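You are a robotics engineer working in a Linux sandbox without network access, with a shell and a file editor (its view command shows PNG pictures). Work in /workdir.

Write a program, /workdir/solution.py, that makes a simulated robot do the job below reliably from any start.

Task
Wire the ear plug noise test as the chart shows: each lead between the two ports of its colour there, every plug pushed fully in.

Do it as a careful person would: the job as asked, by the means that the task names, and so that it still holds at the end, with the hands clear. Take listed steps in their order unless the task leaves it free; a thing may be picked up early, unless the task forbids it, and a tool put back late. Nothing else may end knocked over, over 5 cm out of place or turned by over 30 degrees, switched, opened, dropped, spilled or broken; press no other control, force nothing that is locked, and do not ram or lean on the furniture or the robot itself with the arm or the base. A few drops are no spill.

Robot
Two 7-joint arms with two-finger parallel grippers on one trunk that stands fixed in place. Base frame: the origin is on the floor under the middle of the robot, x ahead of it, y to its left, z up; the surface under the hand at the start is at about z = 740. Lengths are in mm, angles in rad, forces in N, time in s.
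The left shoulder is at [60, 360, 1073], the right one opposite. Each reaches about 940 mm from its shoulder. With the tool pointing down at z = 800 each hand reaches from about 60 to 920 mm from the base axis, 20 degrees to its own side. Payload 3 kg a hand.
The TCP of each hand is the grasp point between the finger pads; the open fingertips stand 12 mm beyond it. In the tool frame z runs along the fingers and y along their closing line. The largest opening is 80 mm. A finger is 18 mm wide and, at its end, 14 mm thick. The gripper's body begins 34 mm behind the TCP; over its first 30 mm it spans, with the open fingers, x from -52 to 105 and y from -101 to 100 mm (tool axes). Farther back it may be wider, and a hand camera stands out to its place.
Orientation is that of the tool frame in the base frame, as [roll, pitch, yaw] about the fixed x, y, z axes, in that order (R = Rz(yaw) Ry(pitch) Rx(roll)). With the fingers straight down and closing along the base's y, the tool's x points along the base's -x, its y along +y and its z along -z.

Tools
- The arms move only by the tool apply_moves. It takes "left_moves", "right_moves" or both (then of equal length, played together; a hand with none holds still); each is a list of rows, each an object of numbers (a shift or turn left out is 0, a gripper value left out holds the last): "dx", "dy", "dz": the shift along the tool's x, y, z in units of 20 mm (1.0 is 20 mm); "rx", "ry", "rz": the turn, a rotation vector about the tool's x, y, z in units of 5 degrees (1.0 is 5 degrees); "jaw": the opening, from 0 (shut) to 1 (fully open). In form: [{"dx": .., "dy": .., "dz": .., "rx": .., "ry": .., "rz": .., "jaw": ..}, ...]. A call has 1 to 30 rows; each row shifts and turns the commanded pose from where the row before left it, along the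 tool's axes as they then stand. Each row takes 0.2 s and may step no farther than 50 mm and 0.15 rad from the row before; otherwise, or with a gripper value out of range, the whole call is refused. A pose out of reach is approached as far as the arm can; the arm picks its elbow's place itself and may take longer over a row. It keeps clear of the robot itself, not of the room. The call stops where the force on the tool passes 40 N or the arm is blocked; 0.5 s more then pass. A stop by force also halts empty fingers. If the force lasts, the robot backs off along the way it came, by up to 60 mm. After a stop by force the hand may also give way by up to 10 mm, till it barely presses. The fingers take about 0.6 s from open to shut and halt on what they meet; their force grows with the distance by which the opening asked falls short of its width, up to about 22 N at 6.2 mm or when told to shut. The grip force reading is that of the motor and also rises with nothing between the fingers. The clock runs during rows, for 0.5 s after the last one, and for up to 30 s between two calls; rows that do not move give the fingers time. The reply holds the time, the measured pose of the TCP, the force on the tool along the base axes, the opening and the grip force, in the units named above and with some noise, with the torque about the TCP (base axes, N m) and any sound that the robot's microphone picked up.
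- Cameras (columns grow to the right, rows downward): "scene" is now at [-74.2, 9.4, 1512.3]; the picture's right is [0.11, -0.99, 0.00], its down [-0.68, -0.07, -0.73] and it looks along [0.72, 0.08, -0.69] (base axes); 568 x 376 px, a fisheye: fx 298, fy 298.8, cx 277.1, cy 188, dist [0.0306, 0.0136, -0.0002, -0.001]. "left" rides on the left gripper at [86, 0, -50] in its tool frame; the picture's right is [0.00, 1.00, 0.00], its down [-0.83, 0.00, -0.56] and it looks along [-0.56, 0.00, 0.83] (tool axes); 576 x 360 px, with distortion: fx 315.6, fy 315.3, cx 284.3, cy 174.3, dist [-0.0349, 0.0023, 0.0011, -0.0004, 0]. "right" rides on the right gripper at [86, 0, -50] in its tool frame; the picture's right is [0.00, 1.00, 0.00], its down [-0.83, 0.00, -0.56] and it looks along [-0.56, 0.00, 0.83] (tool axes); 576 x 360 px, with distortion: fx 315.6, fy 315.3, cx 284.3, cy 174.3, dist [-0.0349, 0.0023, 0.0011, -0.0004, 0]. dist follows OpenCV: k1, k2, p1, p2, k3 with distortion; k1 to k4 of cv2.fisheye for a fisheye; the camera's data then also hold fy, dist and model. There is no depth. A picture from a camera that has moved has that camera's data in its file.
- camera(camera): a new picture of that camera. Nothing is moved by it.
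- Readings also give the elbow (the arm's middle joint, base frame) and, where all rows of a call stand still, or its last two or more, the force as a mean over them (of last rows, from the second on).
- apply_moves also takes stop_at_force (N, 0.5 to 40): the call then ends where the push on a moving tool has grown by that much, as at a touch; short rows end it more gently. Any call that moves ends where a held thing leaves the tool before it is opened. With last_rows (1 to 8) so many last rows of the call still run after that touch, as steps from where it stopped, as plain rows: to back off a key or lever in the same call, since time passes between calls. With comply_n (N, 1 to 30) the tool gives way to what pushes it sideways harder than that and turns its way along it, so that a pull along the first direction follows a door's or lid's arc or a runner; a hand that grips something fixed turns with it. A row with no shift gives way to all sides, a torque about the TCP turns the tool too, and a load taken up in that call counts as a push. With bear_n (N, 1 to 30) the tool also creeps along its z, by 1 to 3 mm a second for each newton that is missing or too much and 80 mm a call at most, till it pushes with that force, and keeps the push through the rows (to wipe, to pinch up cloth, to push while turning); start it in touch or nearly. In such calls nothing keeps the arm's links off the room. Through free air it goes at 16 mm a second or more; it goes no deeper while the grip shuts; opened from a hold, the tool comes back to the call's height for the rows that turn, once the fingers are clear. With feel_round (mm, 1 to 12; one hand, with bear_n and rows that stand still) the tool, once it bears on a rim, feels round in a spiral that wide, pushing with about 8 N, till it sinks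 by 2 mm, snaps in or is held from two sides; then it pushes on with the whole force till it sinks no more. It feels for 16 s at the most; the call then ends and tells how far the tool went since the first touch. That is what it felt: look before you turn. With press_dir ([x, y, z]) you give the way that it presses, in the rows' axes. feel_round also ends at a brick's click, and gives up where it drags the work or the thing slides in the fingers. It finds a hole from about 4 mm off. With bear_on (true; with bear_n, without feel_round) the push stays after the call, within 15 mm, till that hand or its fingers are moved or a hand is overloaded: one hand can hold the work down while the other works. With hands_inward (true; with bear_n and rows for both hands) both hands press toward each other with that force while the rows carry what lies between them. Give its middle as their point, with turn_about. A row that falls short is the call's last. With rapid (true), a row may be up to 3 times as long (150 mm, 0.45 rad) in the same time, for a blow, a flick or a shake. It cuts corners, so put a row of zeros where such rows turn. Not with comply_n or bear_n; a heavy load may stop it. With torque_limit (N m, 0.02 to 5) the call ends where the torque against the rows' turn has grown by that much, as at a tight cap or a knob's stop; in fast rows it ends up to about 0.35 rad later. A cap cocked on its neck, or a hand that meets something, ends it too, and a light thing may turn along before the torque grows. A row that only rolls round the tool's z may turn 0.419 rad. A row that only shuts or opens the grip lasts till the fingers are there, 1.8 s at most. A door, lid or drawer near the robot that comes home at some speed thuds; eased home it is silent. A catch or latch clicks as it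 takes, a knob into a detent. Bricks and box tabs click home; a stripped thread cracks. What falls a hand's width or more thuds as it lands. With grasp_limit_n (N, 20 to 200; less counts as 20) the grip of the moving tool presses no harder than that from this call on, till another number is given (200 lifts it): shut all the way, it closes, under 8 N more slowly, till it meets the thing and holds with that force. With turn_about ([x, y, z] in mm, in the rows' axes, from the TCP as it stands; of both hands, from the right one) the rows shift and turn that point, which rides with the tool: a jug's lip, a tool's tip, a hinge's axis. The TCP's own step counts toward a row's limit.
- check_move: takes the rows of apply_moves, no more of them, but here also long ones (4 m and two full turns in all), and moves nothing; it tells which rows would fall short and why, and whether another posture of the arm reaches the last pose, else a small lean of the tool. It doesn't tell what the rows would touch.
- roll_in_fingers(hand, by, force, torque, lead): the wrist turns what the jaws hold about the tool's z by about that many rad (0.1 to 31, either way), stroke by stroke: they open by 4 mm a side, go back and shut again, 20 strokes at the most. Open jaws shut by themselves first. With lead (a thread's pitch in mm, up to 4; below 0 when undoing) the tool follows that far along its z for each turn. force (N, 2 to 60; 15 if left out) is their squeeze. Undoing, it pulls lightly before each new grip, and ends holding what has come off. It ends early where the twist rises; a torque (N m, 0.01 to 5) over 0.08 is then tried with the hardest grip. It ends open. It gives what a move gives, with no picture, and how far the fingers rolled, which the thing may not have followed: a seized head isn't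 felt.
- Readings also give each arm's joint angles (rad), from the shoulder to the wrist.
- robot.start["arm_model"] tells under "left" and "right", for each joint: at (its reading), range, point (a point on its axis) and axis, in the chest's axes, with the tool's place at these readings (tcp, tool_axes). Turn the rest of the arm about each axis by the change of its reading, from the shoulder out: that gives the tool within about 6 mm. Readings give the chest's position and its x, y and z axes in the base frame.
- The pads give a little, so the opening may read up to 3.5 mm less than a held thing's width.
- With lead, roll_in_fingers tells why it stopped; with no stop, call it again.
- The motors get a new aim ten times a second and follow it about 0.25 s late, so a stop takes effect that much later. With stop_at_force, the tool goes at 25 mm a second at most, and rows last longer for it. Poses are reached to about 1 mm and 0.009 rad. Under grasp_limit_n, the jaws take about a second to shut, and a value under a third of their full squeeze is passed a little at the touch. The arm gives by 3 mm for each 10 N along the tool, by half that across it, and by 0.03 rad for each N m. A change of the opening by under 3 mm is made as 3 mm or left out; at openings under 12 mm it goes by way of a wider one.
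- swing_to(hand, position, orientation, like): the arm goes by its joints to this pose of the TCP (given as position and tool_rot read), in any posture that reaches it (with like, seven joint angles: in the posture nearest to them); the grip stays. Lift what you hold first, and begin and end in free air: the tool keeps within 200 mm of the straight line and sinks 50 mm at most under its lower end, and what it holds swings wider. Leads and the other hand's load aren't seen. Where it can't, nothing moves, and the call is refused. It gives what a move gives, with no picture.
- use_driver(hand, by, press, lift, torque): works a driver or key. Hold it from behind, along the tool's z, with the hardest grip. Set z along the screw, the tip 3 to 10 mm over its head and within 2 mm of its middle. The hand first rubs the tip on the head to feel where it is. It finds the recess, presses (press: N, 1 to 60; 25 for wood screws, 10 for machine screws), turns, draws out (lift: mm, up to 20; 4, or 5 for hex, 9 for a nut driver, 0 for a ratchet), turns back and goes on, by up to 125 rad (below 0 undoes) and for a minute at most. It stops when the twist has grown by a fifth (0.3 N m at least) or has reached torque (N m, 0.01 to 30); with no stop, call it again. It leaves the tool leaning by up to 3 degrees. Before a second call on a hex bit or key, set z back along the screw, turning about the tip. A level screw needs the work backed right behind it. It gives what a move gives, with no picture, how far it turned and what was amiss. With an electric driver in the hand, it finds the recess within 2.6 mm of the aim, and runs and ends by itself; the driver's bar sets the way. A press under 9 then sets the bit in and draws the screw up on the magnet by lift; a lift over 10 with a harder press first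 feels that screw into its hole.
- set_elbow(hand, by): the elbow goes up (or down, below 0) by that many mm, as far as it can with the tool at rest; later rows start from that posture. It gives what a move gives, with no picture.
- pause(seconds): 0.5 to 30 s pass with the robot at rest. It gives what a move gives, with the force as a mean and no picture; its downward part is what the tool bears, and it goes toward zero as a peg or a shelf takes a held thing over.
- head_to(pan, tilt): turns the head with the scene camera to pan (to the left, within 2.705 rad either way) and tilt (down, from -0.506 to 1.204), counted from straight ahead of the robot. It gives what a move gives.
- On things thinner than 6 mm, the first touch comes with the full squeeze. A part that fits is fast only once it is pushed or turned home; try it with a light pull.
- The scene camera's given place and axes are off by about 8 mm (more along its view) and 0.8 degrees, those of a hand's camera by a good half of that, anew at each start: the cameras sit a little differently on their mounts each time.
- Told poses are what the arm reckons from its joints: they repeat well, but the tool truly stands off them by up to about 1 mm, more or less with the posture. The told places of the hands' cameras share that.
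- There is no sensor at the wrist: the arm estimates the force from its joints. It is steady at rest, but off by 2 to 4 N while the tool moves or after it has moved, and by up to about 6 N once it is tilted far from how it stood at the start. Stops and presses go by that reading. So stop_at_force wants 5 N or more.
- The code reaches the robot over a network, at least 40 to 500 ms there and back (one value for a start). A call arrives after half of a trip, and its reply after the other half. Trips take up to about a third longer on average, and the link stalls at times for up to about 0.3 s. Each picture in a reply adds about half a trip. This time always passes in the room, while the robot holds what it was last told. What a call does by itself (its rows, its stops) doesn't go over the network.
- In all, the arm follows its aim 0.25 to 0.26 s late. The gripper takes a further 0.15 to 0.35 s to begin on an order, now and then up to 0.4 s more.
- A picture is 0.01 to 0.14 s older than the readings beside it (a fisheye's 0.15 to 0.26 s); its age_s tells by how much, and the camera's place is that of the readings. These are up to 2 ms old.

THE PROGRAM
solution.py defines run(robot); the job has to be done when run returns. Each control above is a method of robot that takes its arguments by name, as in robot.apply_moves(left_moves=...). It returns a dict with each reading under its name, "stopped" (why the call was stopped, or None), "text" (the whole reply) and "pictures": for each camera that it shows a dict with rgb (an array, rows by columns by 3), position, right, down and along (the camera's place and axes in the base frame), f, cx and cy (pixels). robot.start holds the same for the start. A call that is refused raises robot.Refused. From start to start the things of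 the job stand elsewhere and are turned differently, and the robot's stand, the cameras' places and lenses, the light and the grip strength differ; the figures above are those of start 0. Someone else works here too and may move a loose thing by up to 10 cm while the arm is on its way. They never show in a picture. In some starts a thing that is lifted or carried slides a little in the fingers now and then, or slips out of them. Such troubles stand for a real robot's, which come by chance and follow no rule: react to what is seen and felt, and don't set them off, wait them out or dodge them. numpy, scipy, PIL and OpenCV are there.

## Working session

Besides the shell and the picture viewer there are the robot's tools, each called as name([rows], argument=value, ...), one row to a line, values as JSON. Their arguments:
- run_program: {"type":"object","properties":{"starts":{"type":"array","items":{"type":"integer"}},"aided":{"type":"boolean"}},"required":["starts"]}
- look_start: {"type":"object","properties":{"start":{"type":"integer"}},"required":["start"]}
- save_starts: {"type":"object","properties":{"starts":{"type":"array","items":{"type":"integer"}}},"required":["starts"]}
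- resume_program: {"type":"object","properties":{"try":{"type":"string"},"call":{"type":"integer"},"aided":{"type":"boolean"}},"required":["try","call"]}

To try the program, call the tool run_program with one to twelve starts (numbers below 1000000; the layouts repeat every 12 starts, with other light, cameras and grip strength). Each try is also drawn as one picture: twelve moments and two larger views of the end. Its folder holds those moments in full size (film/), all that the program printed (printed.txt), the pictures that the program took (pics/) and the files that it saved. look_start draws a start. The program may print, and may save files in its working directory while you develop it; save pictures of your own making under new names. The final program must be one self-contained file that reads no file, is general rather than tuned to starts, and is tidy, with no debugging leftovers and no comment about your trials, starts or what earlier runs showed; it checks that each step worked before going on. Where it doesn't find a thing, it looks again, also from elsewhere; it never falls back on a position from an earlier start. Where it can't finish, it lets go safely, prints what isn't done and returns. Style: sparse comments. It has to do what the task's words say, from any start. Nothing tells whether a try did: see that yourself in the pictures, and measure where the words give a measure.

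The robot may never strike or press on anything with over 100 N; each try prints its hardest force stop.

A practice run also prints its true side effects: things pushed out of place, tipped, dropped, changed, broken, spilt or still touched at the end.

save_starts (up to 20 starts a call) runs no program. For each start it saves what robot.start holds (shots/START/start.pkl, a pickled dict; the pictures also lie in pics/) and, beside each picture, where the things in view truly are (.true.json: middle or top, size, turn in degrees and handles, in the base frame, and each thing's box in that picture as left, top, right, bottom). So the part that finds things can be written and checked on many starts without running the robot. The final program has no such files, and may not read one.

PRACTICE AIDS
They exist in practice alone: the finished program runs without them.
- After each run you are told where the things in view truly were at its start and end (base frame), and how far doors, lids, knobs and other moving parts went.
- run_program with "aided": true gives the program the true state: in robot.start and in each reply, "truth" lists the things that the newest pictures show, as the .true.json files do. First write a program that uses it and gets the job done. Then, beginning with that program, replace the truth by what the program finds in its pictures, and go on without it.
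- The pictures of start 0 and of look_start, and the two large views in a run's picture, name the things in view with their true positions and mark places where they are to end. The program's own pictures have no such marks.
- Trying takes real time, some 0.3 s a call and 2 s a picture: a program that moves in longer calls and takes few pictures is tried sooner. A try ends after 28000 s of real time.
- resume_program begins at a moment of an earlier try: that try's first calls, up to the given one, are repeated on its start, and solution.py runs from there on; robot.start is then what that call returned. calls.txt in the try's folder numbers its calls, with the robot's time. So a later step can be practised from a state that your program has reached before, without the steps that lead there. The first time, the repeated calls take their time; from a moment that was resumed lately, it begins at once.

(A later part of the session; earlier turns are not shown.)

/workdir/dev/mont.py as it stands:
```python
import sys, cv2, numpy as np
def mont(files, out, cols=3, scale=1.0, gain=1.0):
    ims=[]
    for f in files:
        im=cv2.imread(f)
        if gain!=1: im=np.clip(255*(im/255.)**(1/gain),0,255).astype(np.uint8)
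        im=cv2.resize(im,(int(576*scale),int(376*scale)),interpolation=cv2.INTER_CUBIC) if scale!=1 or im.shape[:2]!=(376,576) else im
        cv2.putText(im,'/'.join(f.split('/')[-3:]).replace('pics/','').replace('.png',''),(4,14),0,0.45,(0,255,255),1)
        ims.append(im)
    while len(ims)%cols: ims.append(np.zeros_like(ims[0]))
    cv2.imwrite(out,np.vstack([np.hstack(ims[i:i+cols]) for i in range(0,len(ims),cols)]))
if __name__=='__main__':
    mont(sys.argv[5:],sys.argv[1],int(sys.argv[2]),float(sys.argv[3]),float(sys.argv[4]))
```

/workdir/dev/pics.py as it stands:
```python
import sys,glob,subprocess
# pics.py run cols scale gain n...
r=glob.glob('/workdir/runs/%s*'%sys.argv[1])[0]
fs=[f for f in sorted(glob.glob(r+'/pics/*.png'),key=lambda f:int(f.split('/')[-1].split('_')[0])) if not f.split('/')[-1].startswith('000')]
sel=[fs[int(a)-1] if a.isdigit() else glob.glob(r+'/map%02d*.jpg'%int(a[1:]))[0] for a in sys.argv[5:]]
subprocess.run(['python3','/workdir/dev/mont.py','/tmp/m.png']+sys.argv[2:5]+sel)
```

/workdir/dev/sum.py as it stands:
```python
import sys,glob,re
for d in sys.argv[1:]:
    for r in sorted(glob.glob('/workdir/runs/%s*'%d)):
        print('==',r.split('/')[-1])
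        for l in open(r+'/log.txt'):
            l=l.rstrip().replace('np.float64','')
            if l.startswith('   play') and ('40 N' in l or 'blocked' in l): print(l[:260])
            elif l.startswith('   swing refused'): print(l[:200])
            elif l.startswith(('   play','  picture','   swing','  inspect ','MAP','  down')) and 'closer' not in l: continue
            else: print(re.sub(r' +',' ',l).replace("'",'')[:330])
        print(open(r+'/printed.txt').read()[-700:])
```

run_program(starts=[144,145,146,147,148,149,150,151,152,153,154,155])

```text
start 144: the program ran to its end; ended at 997 s after 545 calls; force stops 0; side effects: none; picture: runs/045_start144/film.png
truly, at the start (base frame, mm): yellow lead middle [608.0, 286.0, 743.0]; yellow plug middle [785.0, 436.0, 746.0], turned -47.0 degrees; yellow plug middle [431.0, 136.0, 746.0], turned 126.0 degrees; blue lead middle [584.0, 114.0, 743.0]; blue plug middle [767.0, 268.0, 747.0], turned 130.0 degrees; blue plug middle [404.0, -45.0, 747.0], turned -49.0 degrees; red lead middle [714.0, 208.0, 743.0]; red plug middle [885.0, 376.0, 747.0], turned 134.0 degrees; red plug middle [542.0, 40.0, 747.0], turned -45.0 degrees; green lead middle [569.0, 220.0, 743.0]; green plug middle [738.0, 377.0, 746.0], turned -47.0 degrees; green plug middle [400.0, 65.0, 746.0], turned 132.0 degrees; battery pack middle [511.0, -115.0, 784.0], turned -138.0 degrees; level meter middle [638.0, 6.0, 799.0], turned -135.0 degrees; wiring chart middle [771.0, -34.0, 934.0], turned -136.0 degrees; test ear block middle [788.0, 146.0, 787.0], turned -135.0 degrees
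truly, at the end (base frame, mm): yellow lead middle [675.0, 274.0, 762.0]; yellow plug middle [843.0, 289.0, 780.0], turned 44.0 degrees; yellow plug middle [647.0, 107.0, 780.0], turned 40.0 degrees; blue lead middle [619.0, 213.0, 761.0]; blue plug middle [770.0, 206.0, 780.0], turned 45.0 degrees; blue plug middle [616.0, 65.0, 780.0], turned -135.0 degrees; red lead middle [575.0, 182.0, 759.0]; red plug middle [728.0, 164.0, 780.0], turned -135.0 degrees; red plug middle [579.0, 28.0, 780.0], turned -135.0 degrees; green lead middle [406.0, -3.0, 762.0]; green plug middle [465.0, -70.0, 780.0], turned -138.0 degrees; green plug middle [534.0, -1.0, 780.0], turned -136.0 degrees; battery pack middle [515.0, -121.0, 784.0], turned -135.0 degrees; level meter middle [639.0, 5.0, 799.0], turned -135.0 degrees; wiring chart middle [771.0, -34.0, 934.0], turned -136.0 degrees
All eight plugs are seated.

start 145: the program ran to its end; ended at 1053 s after 568 calls; force stops 2, the hardest at 40 N; side effects: none; picture: runs/045_start145/film.png
truly, at the start (base frame, mm): yellow lead middle [709.0, 293.0, 743.0]; yellow plug middle [827.0, 492.0, 746.0], turned -24.0 degrees; yellow plug middle [597.0, 91.0, 746.0], turned -31.0 degrees; blue lead middle [603.0, 168.0, 744.0]; blue plug middle [814.0, 282.0, 747.0], turned -67.0 degrees; blue plug middle [410.0, 28.0, 747.0], turned 128.0 degrees; red lead middle [702.0, 249.0, 744.0]; red plug middle [890.0, 398.0, 747.0], turned 126.0 degrees; red plug middle [537.0, 76.0, 747.0], turned -38.0 degrees; green lead middle [604.0, 272.0, 743.0]; green plug middle [721.0, 462.0, 746.0], turned 159.0 degrees; green plug middle [444.0, 109.0, 746.0], turned 125.0 degrees; wiring chart middle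 [752.0, -48.0, 934.0], turned -134.0 degrees; battery pack middle [527.0, -82.0, 784.0], turned -139.0 degrees; level meter middle [674.0, 41.0, 799.0], turned -135.0 degrees
truly, at the end (base frame, mm): yellow lead middle [697.0, 293.0, 768.0]; yellow plug middle [872.0, 319.0, 780.0], turned -135.0 degrees; yellow plug middle [682.0, 142.0, 780.0], turned -133.0 degrees; blue lead middle [648.0, 259.0, 762.0]; blue plug middle [795.0, 231.0, 780.0], turned -136.0 degrees; blue plug middle [651.0, 100.0, 780.0], turned 40.0 degrees; red lead middle [599.0, 218.0, 759.0]; red plug middle [753.0, 189.0, 780.0], turned 43.0 degrees; red plug middle [614.0, 63.0, 780.0], turned -135.0 degrees; green lead middle [609.0, 267.0, 743.0]; green plug middle [721.0, 462.0, 746.0], turned 90.0 degrees; green plug middle [445.0, 109.0, 746.0], turned -40.0 degrees; tone speaker middle [917.0, 274.0, 816.0], turned -135.0 degrees; test ear block middle [814.0, 170.0, 787.0], turned -135.0 degrees; level meter middle [674.0, 40.0, 799.0], turned -135.0 degrees; wiring chart middle [752.0, -48.0, 934.0], turned -134.0 degrees
Setback: the fingers met something above the table
Setback: the yellow lead is not in the fingers
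Setback: the yellow lead is not in the fingers
Setback: the green lead can't be taken where it was meant to be
Not done: no plug is seated in level meter POWER, battery pack POWER

start 146: the program ran to its end; ended at 1079 s after 570 calls; force stops 1, the hardest at 40 N; side effects: none; picture: runs/045_start146/film.png
truly, at the start (base frame, mm): yellow lead middle [641.0, 246.0, 743.0]; yellow plug middle [818.0, 395.0, 746.0], turned -41.0 degrees; yellow plug middle [466.0, 95.0, 746.0], turned -40.0 degrees; blue lead middle [639.0, 127.0, 744.0]; blue plug middle [828.0, 274.0, 747.0], turned 130.0 degrees; blue plug middle [459.0, -28.0, 747.0], turned -47.0 degrees; red lead middle [725.0, 227.0, 743.0]; red plug middle [890.0, 401.0, 747.0], turned 137.0 degrees; red plug middle [563.0, 50.0, 747.0], turned -45.0 degrees; green lead middle [553.0, 197.0, 744.0]; green plug middle [735.0, 338.0, 746.0], turned -52.0 degrees; green plug middle [376.0, 50.0, 746.0], turned 129.0 degrees; battery pack middle [561.0, -117.0, 784.0], turned -124.0 degrees; wiring chart middle [844.0, -23.0, 934.0], turned -135.0 degrees; level meter middle [697.0, 9.0, 799.0], turned -134.0 degrees
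truly, at the end (base frame, mm): yellow lead middle [730.0, 262.0, 772.0]; yellow plug middle [907.0, 285.0, 780.0], turned -136.0 degrees; yellow plug middle [713.0, 103.0, 780.0], turned -137.0 degrees; blue lead middle [669.0, 209.0, 764.0]; blue plug middle [842.0, 208.0, 780.0], turned -135.0 degrees; blue plug middle [682.0, 61.0, 780.0], turned -135.0 degrees; red lead middle [650.0, 189.0, 758.0]; red plug middle [800.0, 165.0, 780.0], turned 45.0 degrees; red plug middle [645.0, 25.0, 780.0], turned 45.0 degrees; green lead middle [469.0, -10.0, 760.0]; green plug middle [524.0, -82.0, 779.0], turned -131.0 degrees; green plug middle [601.0, -5.0, 779.0], turned -156.0 degrees; battery pack middle [574.0, -132.0, 784.0], turned -135.0 degrees; level meter middle [705.0, 1.0, 799.0], turned -135.0 degrees; wiring chart middle [844.0, -23.0, 934.0], turned -135.0 degrees
All eight plugs are seated.

start 147: the program ran to its end; ended at 909 s after 495 calls; force stops 0; side effects: none; picture: runs/045_start147/film.png
truly, at the start (base frame, mm): yellow lead middle [638.0, 269.0, 743.0]; yellow plug middle [800.0, 435.0, 746.0], turned -41.0 degrees; yellow plug middle [475.0, 103.0, 746.0], turned 131.0 degrees; blue lead middle [618.0, 67.0, 743.0]; blue plug middle [787.0, 237.0, 747.0], turned 135.0 degrees; blue plug middle [450.0, -104.0, 747.0], turned -44.0 degrees; red lead middle [631.0, 188.0, 743.0]; red plug middle [795.0, 363.0, 747.0], turned 135.0 degrees; red plug middle [467.0, 12.0, 747.0], turned -40.0 degrees; green lead middle [548.0, 144.0, 743.0]; green plug middle [710.0, 308.0, 746.0], turned -44.0 degrees; green plug middle [385.0, -18.0, 746.0], turned 134.0 degrees; battery pack middle [544.0, -162.0, 784.0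], turned -135.0 degrees; level meter middle [664.0, -25.0, 799.0], turned -141.0 degrees; wiring chart middle [808.0, -58.0, 934.0], turned -135.0 degrees; test ear block middle [810.0, 110.0, 787.0], turned -139.0 degrees
truly, at the end (base frame, mm): yellow lead middle [694.0, 231.0, 768.0]; yellow plug middle [866.0, 242.0, 780.0], turned -137.0 degrees; yellow plug middle [678.0, 68.0, 780.0], turned -134.0 degrees; blue lead middle [636.0, 183.0, 763.0]; blue plug middle [798.0, 163.0, 780.0], turned -135.0 degrees; blue plug middle [647.0, 26.0, 780.0], turned -135.0 degrees; red lead middle [599.0, 145.0, 761.0]; red plug middle [756.0, 120.0, 780.0], turned -135.0 degrees; red plug middle [611.0, -11.0, 780.0], turned -135.0 degrees; green lead middle [490.0, 18.0, 759.0]; green plug middle [495.0, -112.0, 781.0], turned -141.0 degrees; green plug middle [566.0, -40.0, 780.0], turned -170.0 degrees; battery pack middle [544.0, -162.0, 784.0], turned -135.0 degrees; level meter middle [671.0, -34.0, 799.0], turned -135.0 degrees; wiring chart middle [808.0, -58.0, 934.0], turned -135.0 degrees
All eight plugs are seated.

start 148: the program ran to its end; ended at 1045 s after 581 calls; force stops 2, the hardest at 40 N; side effects: none; picture: runs/045_start148/film.png
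truly, at the start (base frame, mm): yellow lead middle [621.0, 268.0, 743.0]; yellow plug middle [804.0, 410.0, 746.0], turned -49.0 degrees; yellow plug middle [438.0, 125.0, 746.0], turned 123.0 degrees; blue lead middle [673.0, 108.0, 743.0]; blue plug middle [842.0, 278.0, 747.0], turned 135.0 degrees; blue plug middle [506.0, -64.0, 747.0], turned -44.0 degrees; red lead middle [645.0, 159.0, 743.0]; red plug middle [817.0, 326.0, 747.0], turned 132.0 degrees; red plug middle [473.0, -9.0, 747.0], turned -42.0 degrees; green lead middle [566.0, 159.0, 743.0]; green plug middle [733.0, 317.0, 746.0], turned -46.0 degrees; green plug middle [398.0, 2.0, 746.0], turned 133.0 degrees; battery pack middle [579.0, -126.0, 784.0], turned -135.0 degrees; level meter middle [693.0, 16.0, 799.0], turned -141.0 degrees; wiring chart middle [883.0, 10.0, 934.0], turned -134.0 degrees
truly, at the end (base frame, mm): yellow lead middle [732.0, 266.0, 763.0]; yellow plug middle [905.0, 280.0, 780.0], turned -133.0 degrees; yellow plug middle [714.0, 104.0, 780.0], turned -150.0 degrees; blue lead middle [662.0, 208.0, 763.0]; blue plug middle [833.0, 201.0, 780.0], turned -134.0 degrees; blue plug middle [683.0, 61.0, 780.0], turned -134.0 degrees; red lead middle [621.0, 161.0, 762.0]; red plug middle [791.0, 158.0, 780.0], turned 45.0 degrees; red plug middle [646.0, 24.0, 780.0], turned -137.0 degrees; green lead middle [478.0, 34.0, 759.0]; green plug middle [602.0, -5.0, 780.0], turned -144.0 degrees; green plug middle [530.0, -77.0, 780.0], turned 56.0 degrees; tone speaker middle [949.0, 236.0, 816.0], turned -135.0 degrees; test ear block middle [853.0, 141.0, 787.0], turned -133.0 degrees; wiring chart middle [883.0, 10.0, 934.0], turned -134.0 degrees; level meter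 middle [706.0, 1.0, 799.0], turned -135.0 degrees
Setback: the lead is caught on something
All eight plugs are seated.

start 149: the program ran to its end; ended at 1209 s after 634 calls; force stops 2, the hardest at 40 N; side effects: none; picture: runs/045_start149/film.png
truly, at the start (base frame, mm): yellow lead middle [578.0, 261.0, 743.0]; yellow plug middle [754.0, 412.0, 746.0], turned -51.0 degrees; blue lead middle [619.0, 146.0, 743.0]; blue plug middle [792.0, 312.0, 747.0], turned 134.0 degrees; blue plug middle [448.0, -22.0, 747.0], turned -45.0 degrees; red lead middle [550.0, 138.0, 743.0]; red plug middle [715.0, 312.0, 747.0], turned 133.0 degrees; red plug middle [386.0, -37.0, 747.0], turned -20.0 degrees; green lead middle [465.0, 190.0, 743.0]; green plug middle [617.0, 363.0, 746.0], turned -41.0 degrees; green plug middle [318.0, 14.0, 746.0], turned 140.0 degrees; wiring chart middle [775.0, -24.0, 934.0], turned -135.0 degrees; level meter middle [638.0, 6.0, 799.0], turned -135.0 degrees; battery pack middle [497.0, -120.0, 784.0], turned -130.0 degrees
truly, at the end (base frame, mm): yellow lead middle [665.0, 265.0, 763.0]; yellow plug middle [843.0, 290.0, 779.0], turned -134.0 degrees; yellow plug middle [646.0, 108.0, 780.0], turned 60.0 degrees; blue lead middle [601.0, 214.0, 757.0]; blue plug middle [768.0, 205.0, 780.0], turned -137.0 degrees; blue plug middle [616.0, 65.0, 780.0], turned 47.0 degrees; red lead middle [563.0, 182.0, 759.0]; red plug middle [724.0, 164.0, 780.0], turned 41.0 degrees; red plug middle [579.0, 28.0, 780.0], turned -136.0 degrees; green lead middle [404.0, -25.0, 765.0]; green plug middle [535.0, -2.0, 780.0], turned -105.0 degrees; green plug middle [456.0, -79.0, 780.0], turned 44.0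 degrees; battery pack middle [507.0, -130.0, 784.0], turned -135.0 degrees; level meter middle [639.0, 5.0, 799.0], turned -135.0 degrees; wiring chart middle [775.0, -24.0, 934.0], turned -135.0 degrees
Setback: the hand did not get to where it was sent
Setback: the hand did not get to where it was sent
All eight plugs are seated.

start 150: the program ran to its end; ended at 1875 s after 1236 calls; force stops 2, the hardest at 40 N; side effects: none; picture: runs/045_start150/film.png
truly, at the start (base frame, mm): yellow lead middle [681.0, 269.0, 743.0]; yellow plug middle [832.0, 445.0, 746.0], turned -42.0 degrees; yellow plug middle [533.0, 91.0, 746.0], turned 135.0 degrees; blue lead middle [684.0, 117.0, 743.0]; blue plug middle [850.0, 290.0, 747.0], turned 126.0 degrees; blue plug middle [518.0, -56.0, 748.0], turned -34.0 degrees; red lead middle [658.0, 167.0, 743.0]; red plug middle [834.0, 329.0, 747.0], turned 130.0 degrees; red plug middle [482.0, 4.0, 747.0], turned -37.0 degrees; green lead middle [615.0, 154.0, 747.0]; green plug middle [642.0, 99.0, 746.0], turned -55.0 degrees; green plug middle [467.0, 33.0, 746.0], turned -40.0 degrees; battery pack middle [579.0, -127.0, 784.0], turned -135.0 degrees; level meter middle [709.0, 5.0, 799.0], turned -135.0 degrees; wiring chart middle [844.0, -23.0, 934.0], turned -135.0 degrees
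truly, at the end (base frame, mm): yellow lead middle [747.0, 211.0, 765.0]; yellow plug middle [718.0, 108.0, 780.0], turned -136.0 degrees; blue lead middle [692.0, 160.0, 774.0]; blue plug middle [841.0, 206.0, 780.0], turned -134.0 degrees; blue plug middle [687.0, 65.0, 780.0], turned -138.0 degrees; red lead middle [676.0, 192.0, 759.0]; red plug middle [650.0, 28.0, 780.0], turned 47.0 degrees; green lead middle [585.0, 70.0, 766.0]; green plug middle [535.0, -67.0, 780.0], turned -144.0 degrees; green plug middle [606.0, 1.0, 779.0], turned -140.0 degrees; battery pack middle [580.0, -122.0, 784.0], turned -140.0 degrees; level meter middle [709.0, 5.0, 799.0], turned -135.0 degrees; wiring chart middle [844.0, -23.0, 934.0], turned -135.0 degrees
Setback: the green plug missed the level meter POWER socket
Setback: the yellow lead can't be taken where it was meant to be
Setback: the yellow lead is not in the fingers
Setback: the yellow lead can't be taken where it was meant to be
Setback: the yellow lead is not in the fingers
Setback: the yellow plug missed the level meter TONE socket
Setback: the fingers met something above the table
Setback: the fingers met something above the table
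Setback: the fingers met something above the table
All eight plugs are seated.

start 151: the program ran to its end; ended at 1105 s after 596 calls; force stops 0; side effects: none; picture: runs/045_start151/film.png
truly, at the start (base frame, mm): yellow lead middle [585.0, 152.0, 743.0]; yellow plug middle [754.0, 311.0, 746.0], turned -44.0 degrees; blue lead middle [634.0, 41.0, 743.0]; blue plug middle [808.0, 206.0, 747.0], turned 133.0 degrees; blue plug middle [462.0, -127.0, 747.0], turned -46.0 degrees; red lead middle [689.0, 122.0, 743.0]; red plug middle [857.0, 294.0, 747.0], turned 134.0 degrees; red plug middle [522.0, -49.0, 747.0], turned -41.0 degrees; green lead middle [595.0, 86.0, 743.0]; green plug middle [761.0, 244.0, 746.0], turned -46.0 degrees; battery pack middle [559.0, -191.0, 784.0], turned -144.0 degrees; wiring chart middle [844.0, -94.0, 934.0], turned -135.0 degrees; level meter middle [709.0, -65.0, 799.0], turned -135.0 degrees; test ear block middle [841.0, 88.0, 787.0], turned -128.0 degrees
truly, at the end (base frame, mm): yellow lead middle [743.0, 202.0, 765.0]; yellow plug middle [919.0, 225.0, 780.0], turned -132.0 degrees; yellow plug middle [718.0, 36.0, 780.0], turned -138.0 degrees; blue lead middle [672.0, 143.0, 760.0]; blue plug middle [842.0, 137.0, 780.0], turned -134.0 degrees; blue plug middle [687.0, -6.0, 780.0], turned -136.0 degrees; red lead middle [647.0, 120.0, 759.0]; red plug middle [801.0, 94.0, 780.0], turned -134.0 degrees; red plug middle [650.0, -43.0, 780.0], turned -136.0 degrees; green lead middle [471.0, -50.0, 769.0]; green plug middle [523.0, -154.0, 779.0], turned -127.0 degrees; green plug middle [606.0, -72.0, 780.0], turned 49.0 degrees; battery pack middle [573.0, -205.0, 784.0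], turned -135.0 degrees; level meter middle [710.0, -66.0, 799.0], turned -135.0 degrees; wiring chart middle [844.0, -94.0, 934.0], turned -135.0 degrees
Setback: the hand did not get to where it was sent
Setback: the red lead is not in the fingers
Setback: the hand did not get to where it was sent
All eight plugs are seated.

start 152: the program ran to its end; ended at 963 s after 584 calls; force stops 1, the hardest at 40 N; side effects: none; picture: runs/045_start152/film.png
truly, at the start (base frame, mm): yellow lead middle [622.0, 189.0, 743.0]; yellow plug middle [782.0, 357.0, 746.0], turned -41.0 degrees; yellow plug middle [462.0, 21.0, 746.0], turned 132.0 degrees; blue lead middle [645.0, 61.0, 743.0]; blue plug middle [822.0, 223.0, 747.0], turned 132.0 degrees; blue plug middle [470.0, -103.0, 747.0], turned -47.0 degrees; red lead middle [746.0, 122.0, 743.0]; red plug middle [905.0, 302.0, 747.0], turned 137.0 degrees; red plug middle [588.0, -59.0, 747.0], turned -38.0 degrees; green lead middle [666.0, 171.0, 743.0]; green plug middle [828.0, 334.0, 746.0], turned -44.0 degrees; green plug middle [504.0, 9.0, 746.0], turned 134.0 degrees; battery pack middle [568.0, -201.0, 784.0], turned -143.0 degrees; wiring chart middle [844.0, -94.0, 934.0], turned -135.0 degrees; level meter middle [709.0, -65.0, 799.0], turned -135.0 degrees
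truly, at the end (base frame, mm): yellow lead middle [733.0, 197.0, 759.0]; yellow plug middle [904.0, 209.0, 780.0], turned -130.0 degrees; yellow plug middle [717.0, 37.0, 780.0], turned 52.0 degrees; blue lead middle [660.0, 113.0, 759.0]; blue plug middle [833.0, 126.0, 780.0], turned -132.0 degrees; blue plug middle [686.0, -6.0, 780.0], turned -135.0 degrees; red lead middle [623.0, 86.0, 763.0]; red plug middle [649.0, -43.0, 780.0], turned -135.0 degrees; red plug middle [789.0, 84.0, 780.0], turned -136.0 degrees; green lead middle [524.0, -23.0, 759.0]; green plug middle [522.0, -156.0, 779.0], turned -129.0 degrees; green plug middle [606.0, -72.0, 779.0], turned -156.0 degrees; battery pack middle [571.0, -207.0, 784.0], turned -135.0 degrees; level meter middle [710.0, -66.0, 799.0], turned -135.0 degrees; wiring chart middle [844.0, -94.0, 934.0], turned -135.0 degrees
Setback: the red plug has slipped in the fingers
All eight plugs are seated.

start 153: the program ran to its end; ended at 965 s after 541 calls; force stops 1, the hardest at 40 N; side effects: none; picture: runs/045_start153/film.png
truly, at the start (base frame, mm): yellow lead middle [492.0, 218.0, 743.0]; yellow plug middle [657.0, 381.0, 746.0], turned -42.0 degrees; yellow plug middle [327.0, 55.0, 746.0], turned 130.0 degrees; blue lead middle [583.0, 109.0, 743.0]; blue plug middle [765.0, 266.0, 747.0], turned 130.0 degrees; blue plug middle [403.0, -49.0, 747.0], turned -48.0 degrees; red lead middle [544.0, 129.0, 743.0]; red plug middle [722.0, 290.0, 747.0], turned 130.0 degrees; red plug middle [366.0, -32.0, 747.0], turned -45.0 degrees; green lead middle [598.0, 246.0, 743.0]; green plug middle [752.0, 415.0, 746.0], turned -42.0 degrees; green plug middle [442.0,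 77.0, 746.0], turned 137.0 degrees; battery pack middle [489.0, -106.0, 784.0], turned -135.0 degrees; level meter middle [620.0, 20.0, 799.0], turned -138.0 degrees; wiring chart middle [755.0, -35.0, 934.0], turned -135.0 degrees
truly, at the end (base frame, mm): yellow lead middle [669.0, 269.0, 764.0]; yellow plug middle [844.0, 290.0, 780.0], turned -134.0 degrees; yellow plug middle [642.0, 104.0, 780.0], turned 68.0 degrees; blue lead middle [603.0, 217.0, 761.0]; blue plug middle [770.0, 206.0, 780.0], turned -135.0 degrees; blue plug middle [612.0, 61.0, 780.0], turned -134.0 degrees; red lead middle [563.0, 178.0, 759.0]; red plug middle [728.0, 163.0, 780.0], turned 45.0 degrees; red plug middle [575.0, 24.0, 780.0], turned 47.0 degrees; green lead middle [399.0, 5.0, 771.0]; green plug middle [458.0, -79.0, 780.0], turned -136.0 degrees; green plug middle [530.0, -5.0, 780.0], turned -146.0 degrees; battery pack middle [507.0, -129.0, 784.0], turned -135.0 degrees; level meter middle [635.0, 1.0, 799.0], turned -135.0 degrees; wiring chart middle [755.0, -35.0, 934.0], turned -135.0 degrees
Setback: the hand did not get to where it was sent
All eight plugs are seated.

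start 154: the program ran to its end; ended at 998 s after 565 calls; force stops 0; side effects: none; picture: runs/045_start154/film.png
truly, at the start (base frame, mm): yellow lead middle [678.0, 252.0, 743.0]; yellow plug middle [871.0, 381.0, 746.0], turned -55.0 degrees; yellow plug middle [485.0, 123.0, 746.0], turned 119.0 degrees; blue lead middle [655.0, 104.0, 743.0]; blue plug middle [812.0, 285.0, 747.0], turned 139.0 degrees; blue plug middle [499.0, -79.0, 747.0], turned -40.0 degrees; red lead middle [599.0, 118.0, 743.0]; red plug middle [772.0, 284.0, 747.0], turned 129.0 degrees; red plug middle [438.0, -60.0, 747.0], turned -42.0 degrees; green lead middle [543.0, 180.0, 743.0]; green plug middle [720.0, 327.0, 746.0], turned -50.0 degrees; green plug middle [365.0, 35.0, 746.0], turned 129.0 degrees; wiring chart middle [808.0, -59.0, 934.0], turned -135.0 degrees; battery pack middle [548.0, -151.0, 784.0], turned -135.0 degrees; level meter middle [665.0, -8.0, 799.0], turned -130.0 degrees
truly, at the end (base frame, mm): yellow lead middle [711.0, 236.0, 761.0]; yellow plug middle [890.0, 267.0, 780.0], turned -135.0 degrees; yellow plug middle [690.0, 79.0, 780.0], turned 54.0 degrees; blue lead middle [669.0, 202.0, 764.0]; blue plug middle [812.0, 175.0, 780.0], turned -139.0 degrees; blue plug middle [659.0, 36.0, 780.0], turned -134.0 degrees; red lead middle [607.0, 152.0, 758.0]; red plug middle [769.0, 134.0, 780.0], turned 44.0 degrees; red plug middle [622.0, 0.0, 780.0], turned -136.0 degrees; green lead middle [446.0, -33.0, 760.0]; green plug middle [503.0, -105.0, 779.0], turned -127.0 degrees; green plug middle [577.0, -30.0, 780.0], turned -140.0 degrees; battery pack middle [552.0, -155.0, 784.0], turned -135.0 degrees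; level meter middle [682.0, -23.0, 799.0], turned -135.0 degrees; wiring chart middle [808.0, -59.0, 934.0], turned -135.0 degrees
All eight plugs are seated.

start 155: the program ran to its end; ended at 869 s after 529 calls; force stops 2, the hardest at 41 N; side effects: none; picture: runs/045_start155/film.png
truly, at the start (base frame, mm): yellow lead middle [684.0, 218.0, 743.0]; yellow plug middle [861.0, 369.0, 746.0], turned -46.0 degrees; yellow plug middle [508.0, 68.0, 746.0], turned 125.0 degrees; blue lead middle [639.0, 38.0, 743.0]; blue plug middle [839.0, 170.0, 747.0], turned -60.0 degrees; blue plug middle [453.0, -113.0, 747.0], turned 132.0 degrees; red lead middle [728.0, 147.0, 743.0]; red plug middle [913.0, 298.0, 747.0], turned 125.0 degrees; red plug middle [542.0, -6.0, 747.0], turned -34.0 degrees; green lead middle [581.0, 96.0, 743.0]; green plug middle [755.0, 246.0, 746.0], turned -49.0 degrees; green plug middle [407.0, -53.0, 746.0], turned 130.0 degrees; battery pack middle [558.0, -183.0, 784.0], turned -133.0 degrees; level meter middle [697.0, -53.0, 799.0], turned -129.0 degrees; wiring chart middle [854.0, -87.0, 934.0], turned -135.0 degrees
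truly, at the end (base frame, mm): yellow lead middle [739.0, 201.0, 764.0]; yellow plug middle [913.0, 219.0, 780.0], turned -131.0 degrees; yellow plug middle [718.0, 37.0, 780.0], turned 50.0 degrees; blue lead middle [677.0, 150.0, 762.0]; blue plug middle [836.0, 129.0, 780.0], turned -136.0 degrees; blue plug middle [687.0, -6.0, 780.0], turned -133.0 degrees; red lead middle [647.0, 118.0, 766.0]; red plug middle [794.0, 87.0, 780.0], turned 46.0 degrees; red plug middle [650.0, -43.0, 780.0], turned 45.0 degrees; green lead middle [476.0, -91.0, 760.0]; green plug middle [525.0, -152.0, 780.0], turned -133.0 degrees; green plug middle [606.0, -72.0, 779.0], turned -163.0 degrees; battery pack middle [575.0, -203.0, 784.0], turned -135.0 degrees; level meter middle [710.0, -66.0, 799.0], turned -135.0 degrees; wiring chart middle [854.0, -87.0, 934.0], turned -135.0 degrees
All eight plugs are seated.
```

```bash
cd /workdir; cp solution.py old/solution_045.py; python3 dev/sum.py 045_start145 | grep -v "ring off\|push back\|shut in\|inspect\|^ push \[" | cut -c1-220 | tail -48; ls runs/045_start145 | grep jpg | tr '\n' ' '; for r in runs/045*; do echo $r $(grep -c "pushed.*snap" $r/log.txt); done; grep "inspect" runs/045_start150/log.txt | tail -9
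```

```text
options [(r, -83, 205, -138, 0, 0), (r, 307, 35, 2, 0, 0), (y, 347, 169, 59, 1, 0), (y, -94, 33, -131, 1, 0), (g, 255, 221, 72, 1, 0), (g, -189, 156, -143, 1, 0)]
 grip red 302.0 40.0 -25 skew -29 tilt 31 behind 21 -> test ears RIGHT back 0
 held [ 3.9 -0.6 0.1] 0.67
 held [ 5.2 -0.5 -0.2] 0.75
 poke 0 0 depth 7.0 side 0.3 up -0.3
 pushed test ears RIGHT snap slid -5.6 short 0.0 F [-5.1 -0.6 0.7]
options [(r, -98, 216, -87, 0, 0), (y, 347, 169, 58, 1, 0), (y, -93, 33, -129, 1, 0), (g, 255, 221, 72, 1, 0), (g, -188, 156, -145, 1, 0)]
   play 18 {'stop_at_force': 6} [469.5 228.4 755.3] F [-1.1 -0.7 -1.4] op 22.4 q [ 0.3  0.4 -0.   2.5  1.4  0.5 -2.7]  stopped in row 17 (left hand): the force on the tool passed its limit at 40 N (the readings are from 
 grip red -90.0 226.0 -88 skew 0 tilt 31 behind 27 -> level meter RIGHT back 0
 held [-0.3 -0.2 -0.3] 0.75
 poke 0 0 depth 8.3 side 0.1 up 0.0
 pushed level meter RIGHT snap slid 0.2 short 0.0 F [-7.2 -2.7 -1.2]
 SHED 60
options [(y, 347, 169, 58, 0, 0), (y, -92, 33, -129, 0, 0), (g, 254, 221, 72, 0, 0), (g, -188, 156, -144, 0, 0)]
 lay yellow at (16, 61, -79)
 pinch 12.0 55.0 deg -59 tilt 24 open 57 over 84 fwd True cost 7.4
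options [(y, 279, 162, 44, 0, 0), (y, 16, 70, 14, 0, 0), (g, 254, 221, 72, 1, 0), (g, -189, 156, -144, 1, 0)]
SETBACK the fingers met something above the table
options [(y, 279, 162, 43, 0, 0), (y, 17, 70, 13, 0, 0), (g, 255, 221, 72, 1, 0), (g, -188, 156, -144, 1, 0)]
 lay yellow at (-24, 85, -81)
 pinch -22.0 167.0 deg -55 tilt 8 open 25 over 112 fwd True cost 9.6
SETBACK the yellow lead is not in the fingers
options [(y, 275, 162, 39, 0, 0), (y, 17, 70, 14, 0, 0), (g, 254, 221, 73, 1, 0), (g, -189, 156, -144, 1, 0)]
 lay yellow at (-32, 87, -83)
 pinch -31.0 163.0 deg -39 tilt 8 open 39 over 116 fwd True cost 12.3
SETBACK the yellow lead is not in the fingers
options [(y, 261, 163, 41, 0, 0), (y, 9, 81, 19, 0, 0), (g, 254, 221, 72, 1, 0), (g, -189, 156, -144, 1, 0)]
 grip yellow 251.0 164.0 39 skew 0 tilt 31 behind 27 -> speaker INPUT back 0
 held [-1.7 -0.6 -0.2] 0.66
 poke 0 0 depth 5.6 side -0.0 up -0.0
 pushed speaker INPUT snap slid 0.5 short 0.0 F [-2.3 -1. -4. ]
options [(y, 30, 57, -8, 0, 0), (g, 254, 221, 72, 1, 0), (g, -189, 156, -144, 1, 0)]
 grip yellow 26.0 62.0 -37 skew -29 tilt 31 behind 21 -> level meter TONE back 0
 held [11. -0.2 -0.4] 0.51
 poke 0 0 depth 2.5 side 0.5 up -0.2
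 again depth 6.9 False F [-11.2 -1.8 -1.3]
 pushed level meter TONE snap slid -1.2 short 0.0 F [-8.6 -2.3 -1.3]
options [(g, 254, 221, 72, 0, 55), (g, -189, 156, -144, 0, 56)]
options [(g, 254, 221, 72, 0, 0), (g, -189, 156, -142, 0, 56)]
SETBACK the green lead cant be taken where it was meant to be
options [(g, 254, 221, 73, 0, 0), (g, -188, 156, -142, 0, 56)]
options [(g, 255, 221, 73, 0, 56), (g, -188, 156, -144, 0, 56)]
Setback: the fingers met something above the table
Setback: the yellow lead is not in the fingers
Setback: the yellow lead is not in the fingers
Setback: the green lead can't be taken where it was meant to be
Not done: no plug is seated in level meter POWER, battery pack POWER

map01_survey.jpg map02_close.jpg map03_survey.jpg map04_close.jpg map05_survey.jpg map06_close.jpg map07_survey.jpg map08_close.jpg map09_survey.jpg map10_close.jpg map11_survey.jpg map12_close.jpg map13_survey.jpg map14_close.jpg map15_survey.jpg map16_close.jpg map17_survey.jpg map18_close.jpg map19_survey.jpg map20_close.jpg map21_survey.jpg map22_close.jpg map23_survey.jpg map24_close.jpg map25_survey.jpg map26_survey.jpg map27_close.jpg map28_survey.jpg map29_survey.jpg runs/045_start144 8
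runs/045_start145 6
runs/045_start146 8
runs/045_start147 8
runs/045_start148 8
runs/045_start149 8
runs/045_start150 8
runs/045_start151 8
runs/045_start152 8
runs/045_start153 8
runs/045_start154 8
runs/045_start155 8
  inspect speaker INPUT [-2. -1.  4.] 0.57
  inspect test ears LEFT [-2.  0.  0.] 0.62
  inspect test ears RIGHT [-1.   0.5 -2. ] 0.68
  inspect level meter TONE [-2.  1.  0.] 0.63
  inspect level meter LEFT [-3.  0.  3.] 0.59
  inspect level meter RIGHT [-5.  0.  2.] 0.67
  inspect level meter POWER [-6.   1.5 -2. ] 0.52
  inspect battery pack POWER [ 1. 11. -7.] 0.57
  inspect closer battery pack POWER [ 0.  10.5 -9. ] 0.55 False
```

```bash
cd /workdir; python3 dev/pics.py 045_start145 2 1 1.3 m01 m13 m15 m17 m23 m25 m26 m27; grep -n "SHED" -B6 -A8 runs/045_start145/log.txt | cut -c1-150
```

```text
461-   play 1 {'stop_at_force': 30} [598.7  78.7 787.7] F [-7.   3.2 -1.2] op 13.9 q [ 0.5  0.6  0.1  2.   1.8  0.1 -2. ]  
462-  pushed level meter RIGHT snap slid 0.2 short 0.0 F [-7.2 -2.7 -1.2]
463-   play 1 {} [598.7  78.6 787.8] F [-2.8  0.1 -0.9] op 25.8 q [ 0.5  0.6  0.1  2.   1.8  0.1 -2. ]  
464-   play 7 {} [567.8 109.7 858.5] F [-0.4 -0.1 -2.2] op 25.8 q [ 0.5  0.4  0.1  2.2  1.6  0.1 -1.8]  
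465-   play 3 {} [527.8 151.3 860. ] F [-0.1 -1.2 -1.9] op 80.0 q [ 0.8  0.3 -0.4  2.4  0.5  0.3 -0.7]  
466-  picture 60 left
467:  SHED 60
468-   play 13 {'stop_at_force': 9} [507.4 173.1 795.6] F [-0.1 -1.1 -2. ] op 80.0 q [ 1.1  0.5 -0.6  2.4  0.6  0.4  0.2]  
469-   play 2 {} [528.1 151.7 860.7] F [-1.5  0.7 -1.8] op 80.0 q [ 1.3  0.4 -0.8  2.4  0.4  0.4  0.4]  
470-  picture 61 left
471-   play 4 {} [504.3 176.6 970.5] F [-0.6 -0.5 -1. ] op 80.0 q [ 1.6 -0.3 -1.2  2.5 -0.6  0.7  1.1]  
472-   swing [0.4 0.4 0.3] [ 0.1 -0.1 -0.2] q [ 0.6 -0.1  0.   2.3 -0.   1.2 -0.1] 
473-  picture 62 left
474-   swing [0.2 0.6 0.3] [-0.1 -0.2 -0.1] q [ 0.2  0.1  0.1  2.1 -0.1  1.2 -0.5] 
475-  picture 63 left
```

View /tmp/m.png

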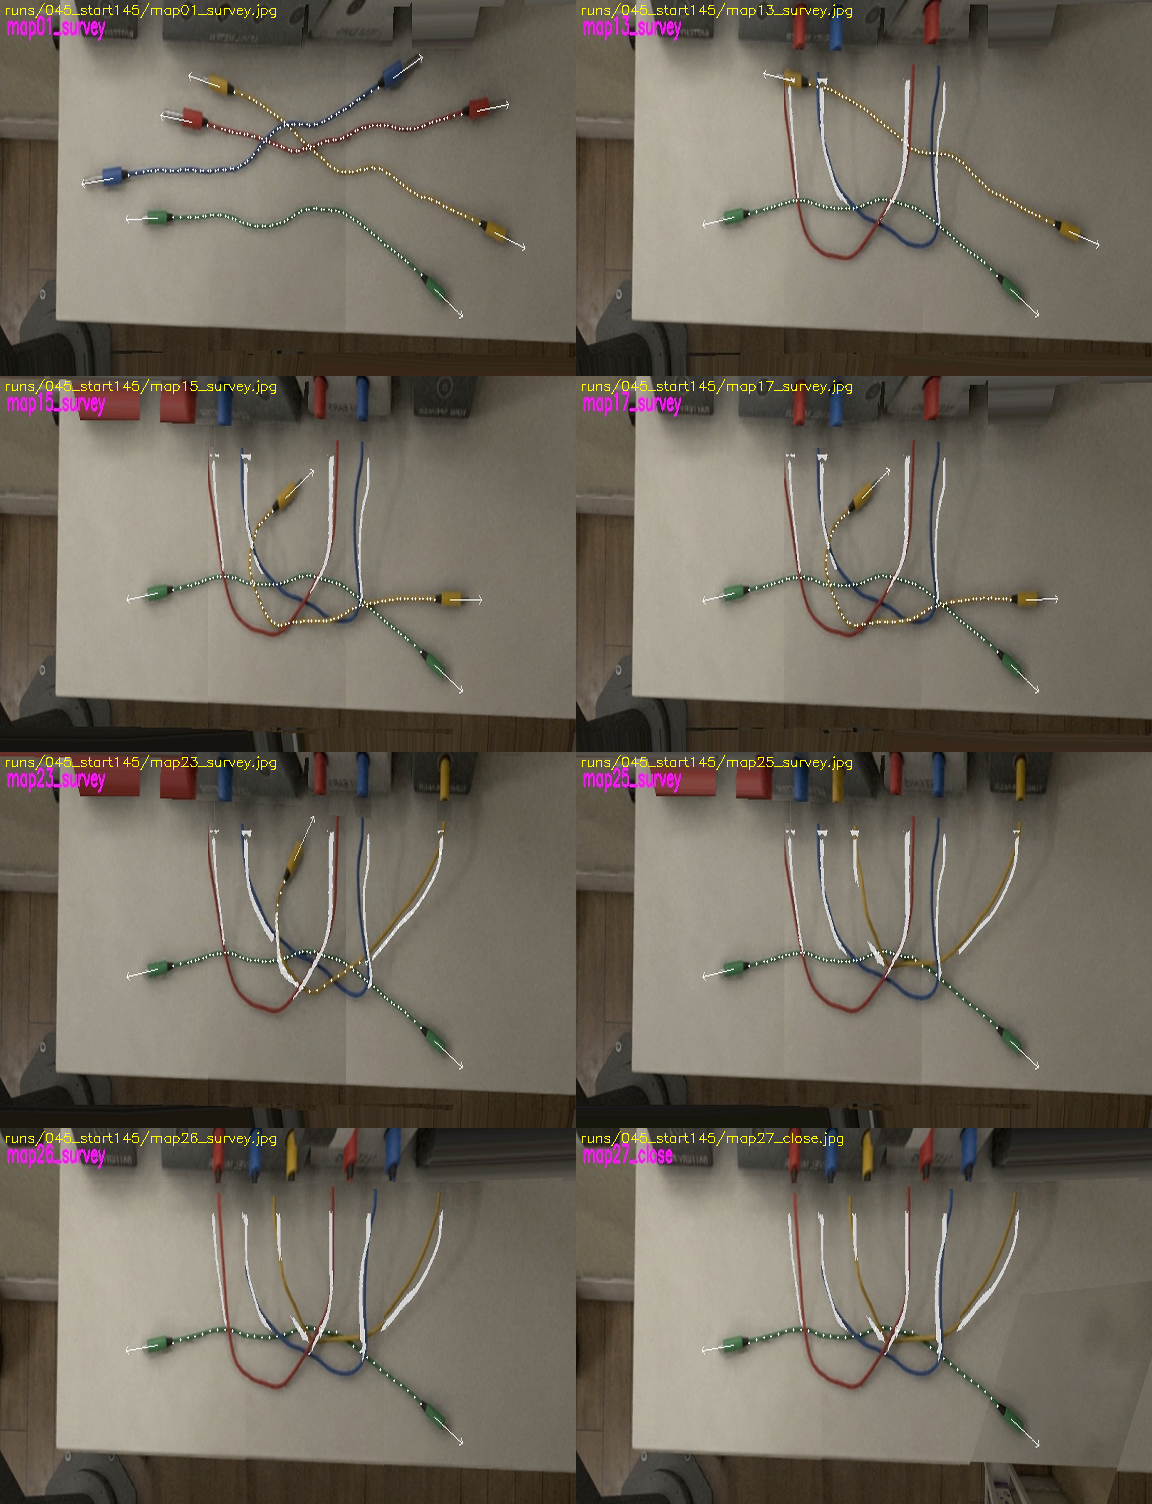

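```bash
cd /workdir; for f in runs/045_start149 runs/045_start151 runs/045_start153; do for n in $(grep -n "SETBACK the hand did not" $f/log.txt | cut -d: -f1); do echo == $f $n; sed -n "$((n-9)),$((n-1))p" $f/log.txt | cut -c1-190; done; done
```

```text
== runs/045_start149 492
   play 4 {} [673.8 216.2 857. ] F [-1.5  0.6  1.3] op 79.5 q [-0.   0.8  0.2  1.5 -2.7 -0.6  2.1]  
   play 4 {} [672.4 217.3 856.6] F [-1.7  1.1  0.8] op 79.5 q [-0.   0.8  0.1  1.5 -2.8 -0.6  2.1]  
  picture 64 left
   play 5 {} [665.6 222.4 864.9] F [-0.8  0.4  0.5] op 79.5 q [-0.   0.8  0.1  1.5 -2.7 -0.6  2.1]  
   play 3 {} [663.  224.2 867.6] F [-0.3  0.5  0.6] op 79.5 q [-0.   0.7  0.1  1.5 -2.7 -0.6  2.1]  
   play 3 {} [660.2 225.8 870.1] F [-1.4  1.4 -1. ] op 79.5 q [-0.   0.7  0.1  1.5 -2.7 -0.6  2.1]  
   play 5 {} [660.1 227.4 871.3] F [-1.3  1.4  0. ] op 79.5 q [-0.   0.7  0.1  1.5 -2.8 -0.6  2.1]  
   play 9 {} [659.7 228.6 871.2] F [-0.8  1.5  0.2] op 79.5 q [-0.   0.7  0.1  1.5 -2.8 -0.6  2.1]  
   play 9 {} [659.  228.1 871.5] F [-1.4  1.9  0.9] op 79.5 q [-0.   0.7  0.1  1.5 -2.8 -0.6  2.1]  
== runs/045_start149 576
   play 7 {} [531.1  75.4 859.2] F [-0.2  1.5 -0.8] op 25.8 q [ 0.1  0.4  0.5  2.1  2.1 -0.1 -2.4]  
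   play 3 {} [491.  115.7 860.2] F [-0.1 -0.6 -0.6] op 80.0 q [ 0.2  0.5  0.4  1.9  2.8 -0.6 -3.2]  
  picture 73 left
   play 4 {} [489.5 116.  861. ] F [-0.4 -0.7 -1.3] op 80.0 q [ 0.2  0.5  0.4  1.9  2.9 -0.6 -3.2]  
   play 3 {} [486.9 118.4 869.1] F [-2.2  0.  -1.7] op 80.0 q [ 0.2  0.5  0.4  1.9  2.9 -0.6 -3.2]  
   play 3 {} [484.7 119.7 873.8] F [-2.5 -0.1 -1.8] op 80.0 q [ 0.2  0.5  0.4  1.9  2.9 -0.6 -3.2]  
   play 5 {} [482.8 119.3 875.6] F [-2.7 -0.5 -1.5] op 80.0 q [ 0.2  0.5  0.4  1.9  2.9 -0.6 -3.2]  
   play 7 {} [481.3 119.9 875. ] F [-1.  -1.3 -0.5] op 80.0 q [ 0.2  0.5  0.4  2.   2.9 -0.6 -3.2]  
   play 7 {} [480.1 119.8 875. ] F [-0.6 -1.  -0.7] op 80.0 q [ 0.2  0.5  0.4  2.   2.9 -0.6 -3.2]  
== runs/045_start151 216
  down: off [ 0.3 -0.2 -0.1]
  lay blue at (279, 152, 41) 
  pinch 172.0 68.0 deg 281 tilt 24 open 36 over -20 fwd False cost 5.4
   play 1 {} [809.  193.8 754.5] F [0.3 0.2 0.8] op 13.7 q [-0.   1.1  0.2  1.2  0.3  0.7 -1.5]  
   play 20 {'stop_at_force': 9} [815.2 309.2 825.3] F [ 0.  -0.7  0.2] op 13.7 q [-0.1  1.4  0.3  0.4  0.   1.6 -2.2]  
   play 3 {} [815.3 310.7 823.8] F [ 0.3 -0.8 -0.4] op 13.7 q [-0.1  1.4  0.3  0.4  0.   1.6 -2.2]  
   play 4 {} [813.4 309.9 823. ] F [ 0.  -1.1  0.4] op 13.7 q [-0.1  1.4  0.3  0.4  0.   1.6 -2.2]  
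   play 4 {} [812.8 310.9 822.2] F [ 0.8 -0.9  0.9] op 13.7 q [-0.1  1.4  0.3  0.4  0.   1.6 -2.2]  
   play 13 {'stop_at_force': 8} [811.3 310.6 789.1] F [0.3 0.8 1.5] op 13.7 q [-0.1  1.5  0.3  0.4  0.   1.5 -2.2]  
== runs/045_start151 437
  down: off [ 0.4  0.4 -0.2]
  lay red at (327, 133, 30) 
  pinch 245.0 74.0 deg 292 tilt 16 open 25 over 16 fwd False cost 3.2
   play 1 {} [857.7 248.8 753.7] F [ 0.  -1.2  3.5] op 3.0 q [ 0.   1.3  0.1  0.9  0.2  0.9 -1.2]  
   play 24 {'stop_at_force': 9} [844.6 324.9 836.7] F [ 0.6 -0.1 -0.1] op 3.0 q [-0.   1.3  0.2  0.5 -0.   1.4 -2.2]  
   play 3 {} [842.8 325.2 827.5] F [-0.4  0.6 -0.4] op 3.0 q [-0.   1.3  0.2  0.6 -0.   1.4 -2.3]  
   play 5 {} [840.8 326.5 815.2] F [ 0.1 -1.3 -1.6] op 3.0 q [-0.   1.4  0.2  0.4 -0.1  1.4 -2.5]  
   play 2 {} [840.1 328.4 800.2] F [-1.1  0.8  0.1] op 3.0 q [-0.   1.4  0.1  0.5 -0.1  1.4 -2.6]  
   play 4 {'stop_at_force': 8} [838.4 327.6 783.7] F [-0.8 -0.4 -1.8] op 3.0 q [-0.   1.4  0.1  0.5 -0.   1.3 -2.6]  
== runs/045_start153 286
   play 1 {} [424.1   2.4 757.6] F [-0.1 -1.5  1.3] op 27.7 q [ 0.8  0.5 -0.   2.3  0.1  0.3 -1. ]  
  lay blue at (-48, 68, -62) regrip
  pinch -237.0 97.0 deg -99 tilt 0 open 28 over -20 fwd True cost 2.6
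   play 1 {} [424.2   2.3 757.9] F [-0.2 -1.8  1.2] op 13.5 q [ 0.8  0.5 -0.   2.3  0.1  0.3 -1. ]  
   play 19 {'stop_at_force': 9} [579.5 114.9 780.3] F [-0.9  0.8 -1.2] op 13.5 q [ 0.6  0.6 -0.2  2.1  0.2  0.5 -0.8]  
  picture 39 left
   play 5 {'stop_at_force': 8} [578.3 116.8 758.4] F [-1.6 -0.6  0. ] op 13.5 q [ 0.6  0.6 -0.1  2.1  0.2  0.4 -0.8]  
   play 1 {} [578.2 116.8 758.4] F [-1.4 -0.6  0.1] op 24.4 q [ 0.6  0.6 -0.1  2.1  0.2  0.4 -0.8]  
   play 4 {} [572.3 122.9 756.1] F [-2.6 -1.   1.3] op 24.4 q [-0.1  0.7  0.6  2.3  0.5 -0.1 -1.4]  stopped in row 4 (left hand): the force on the tool passed its limit at 40 N (the readings
```

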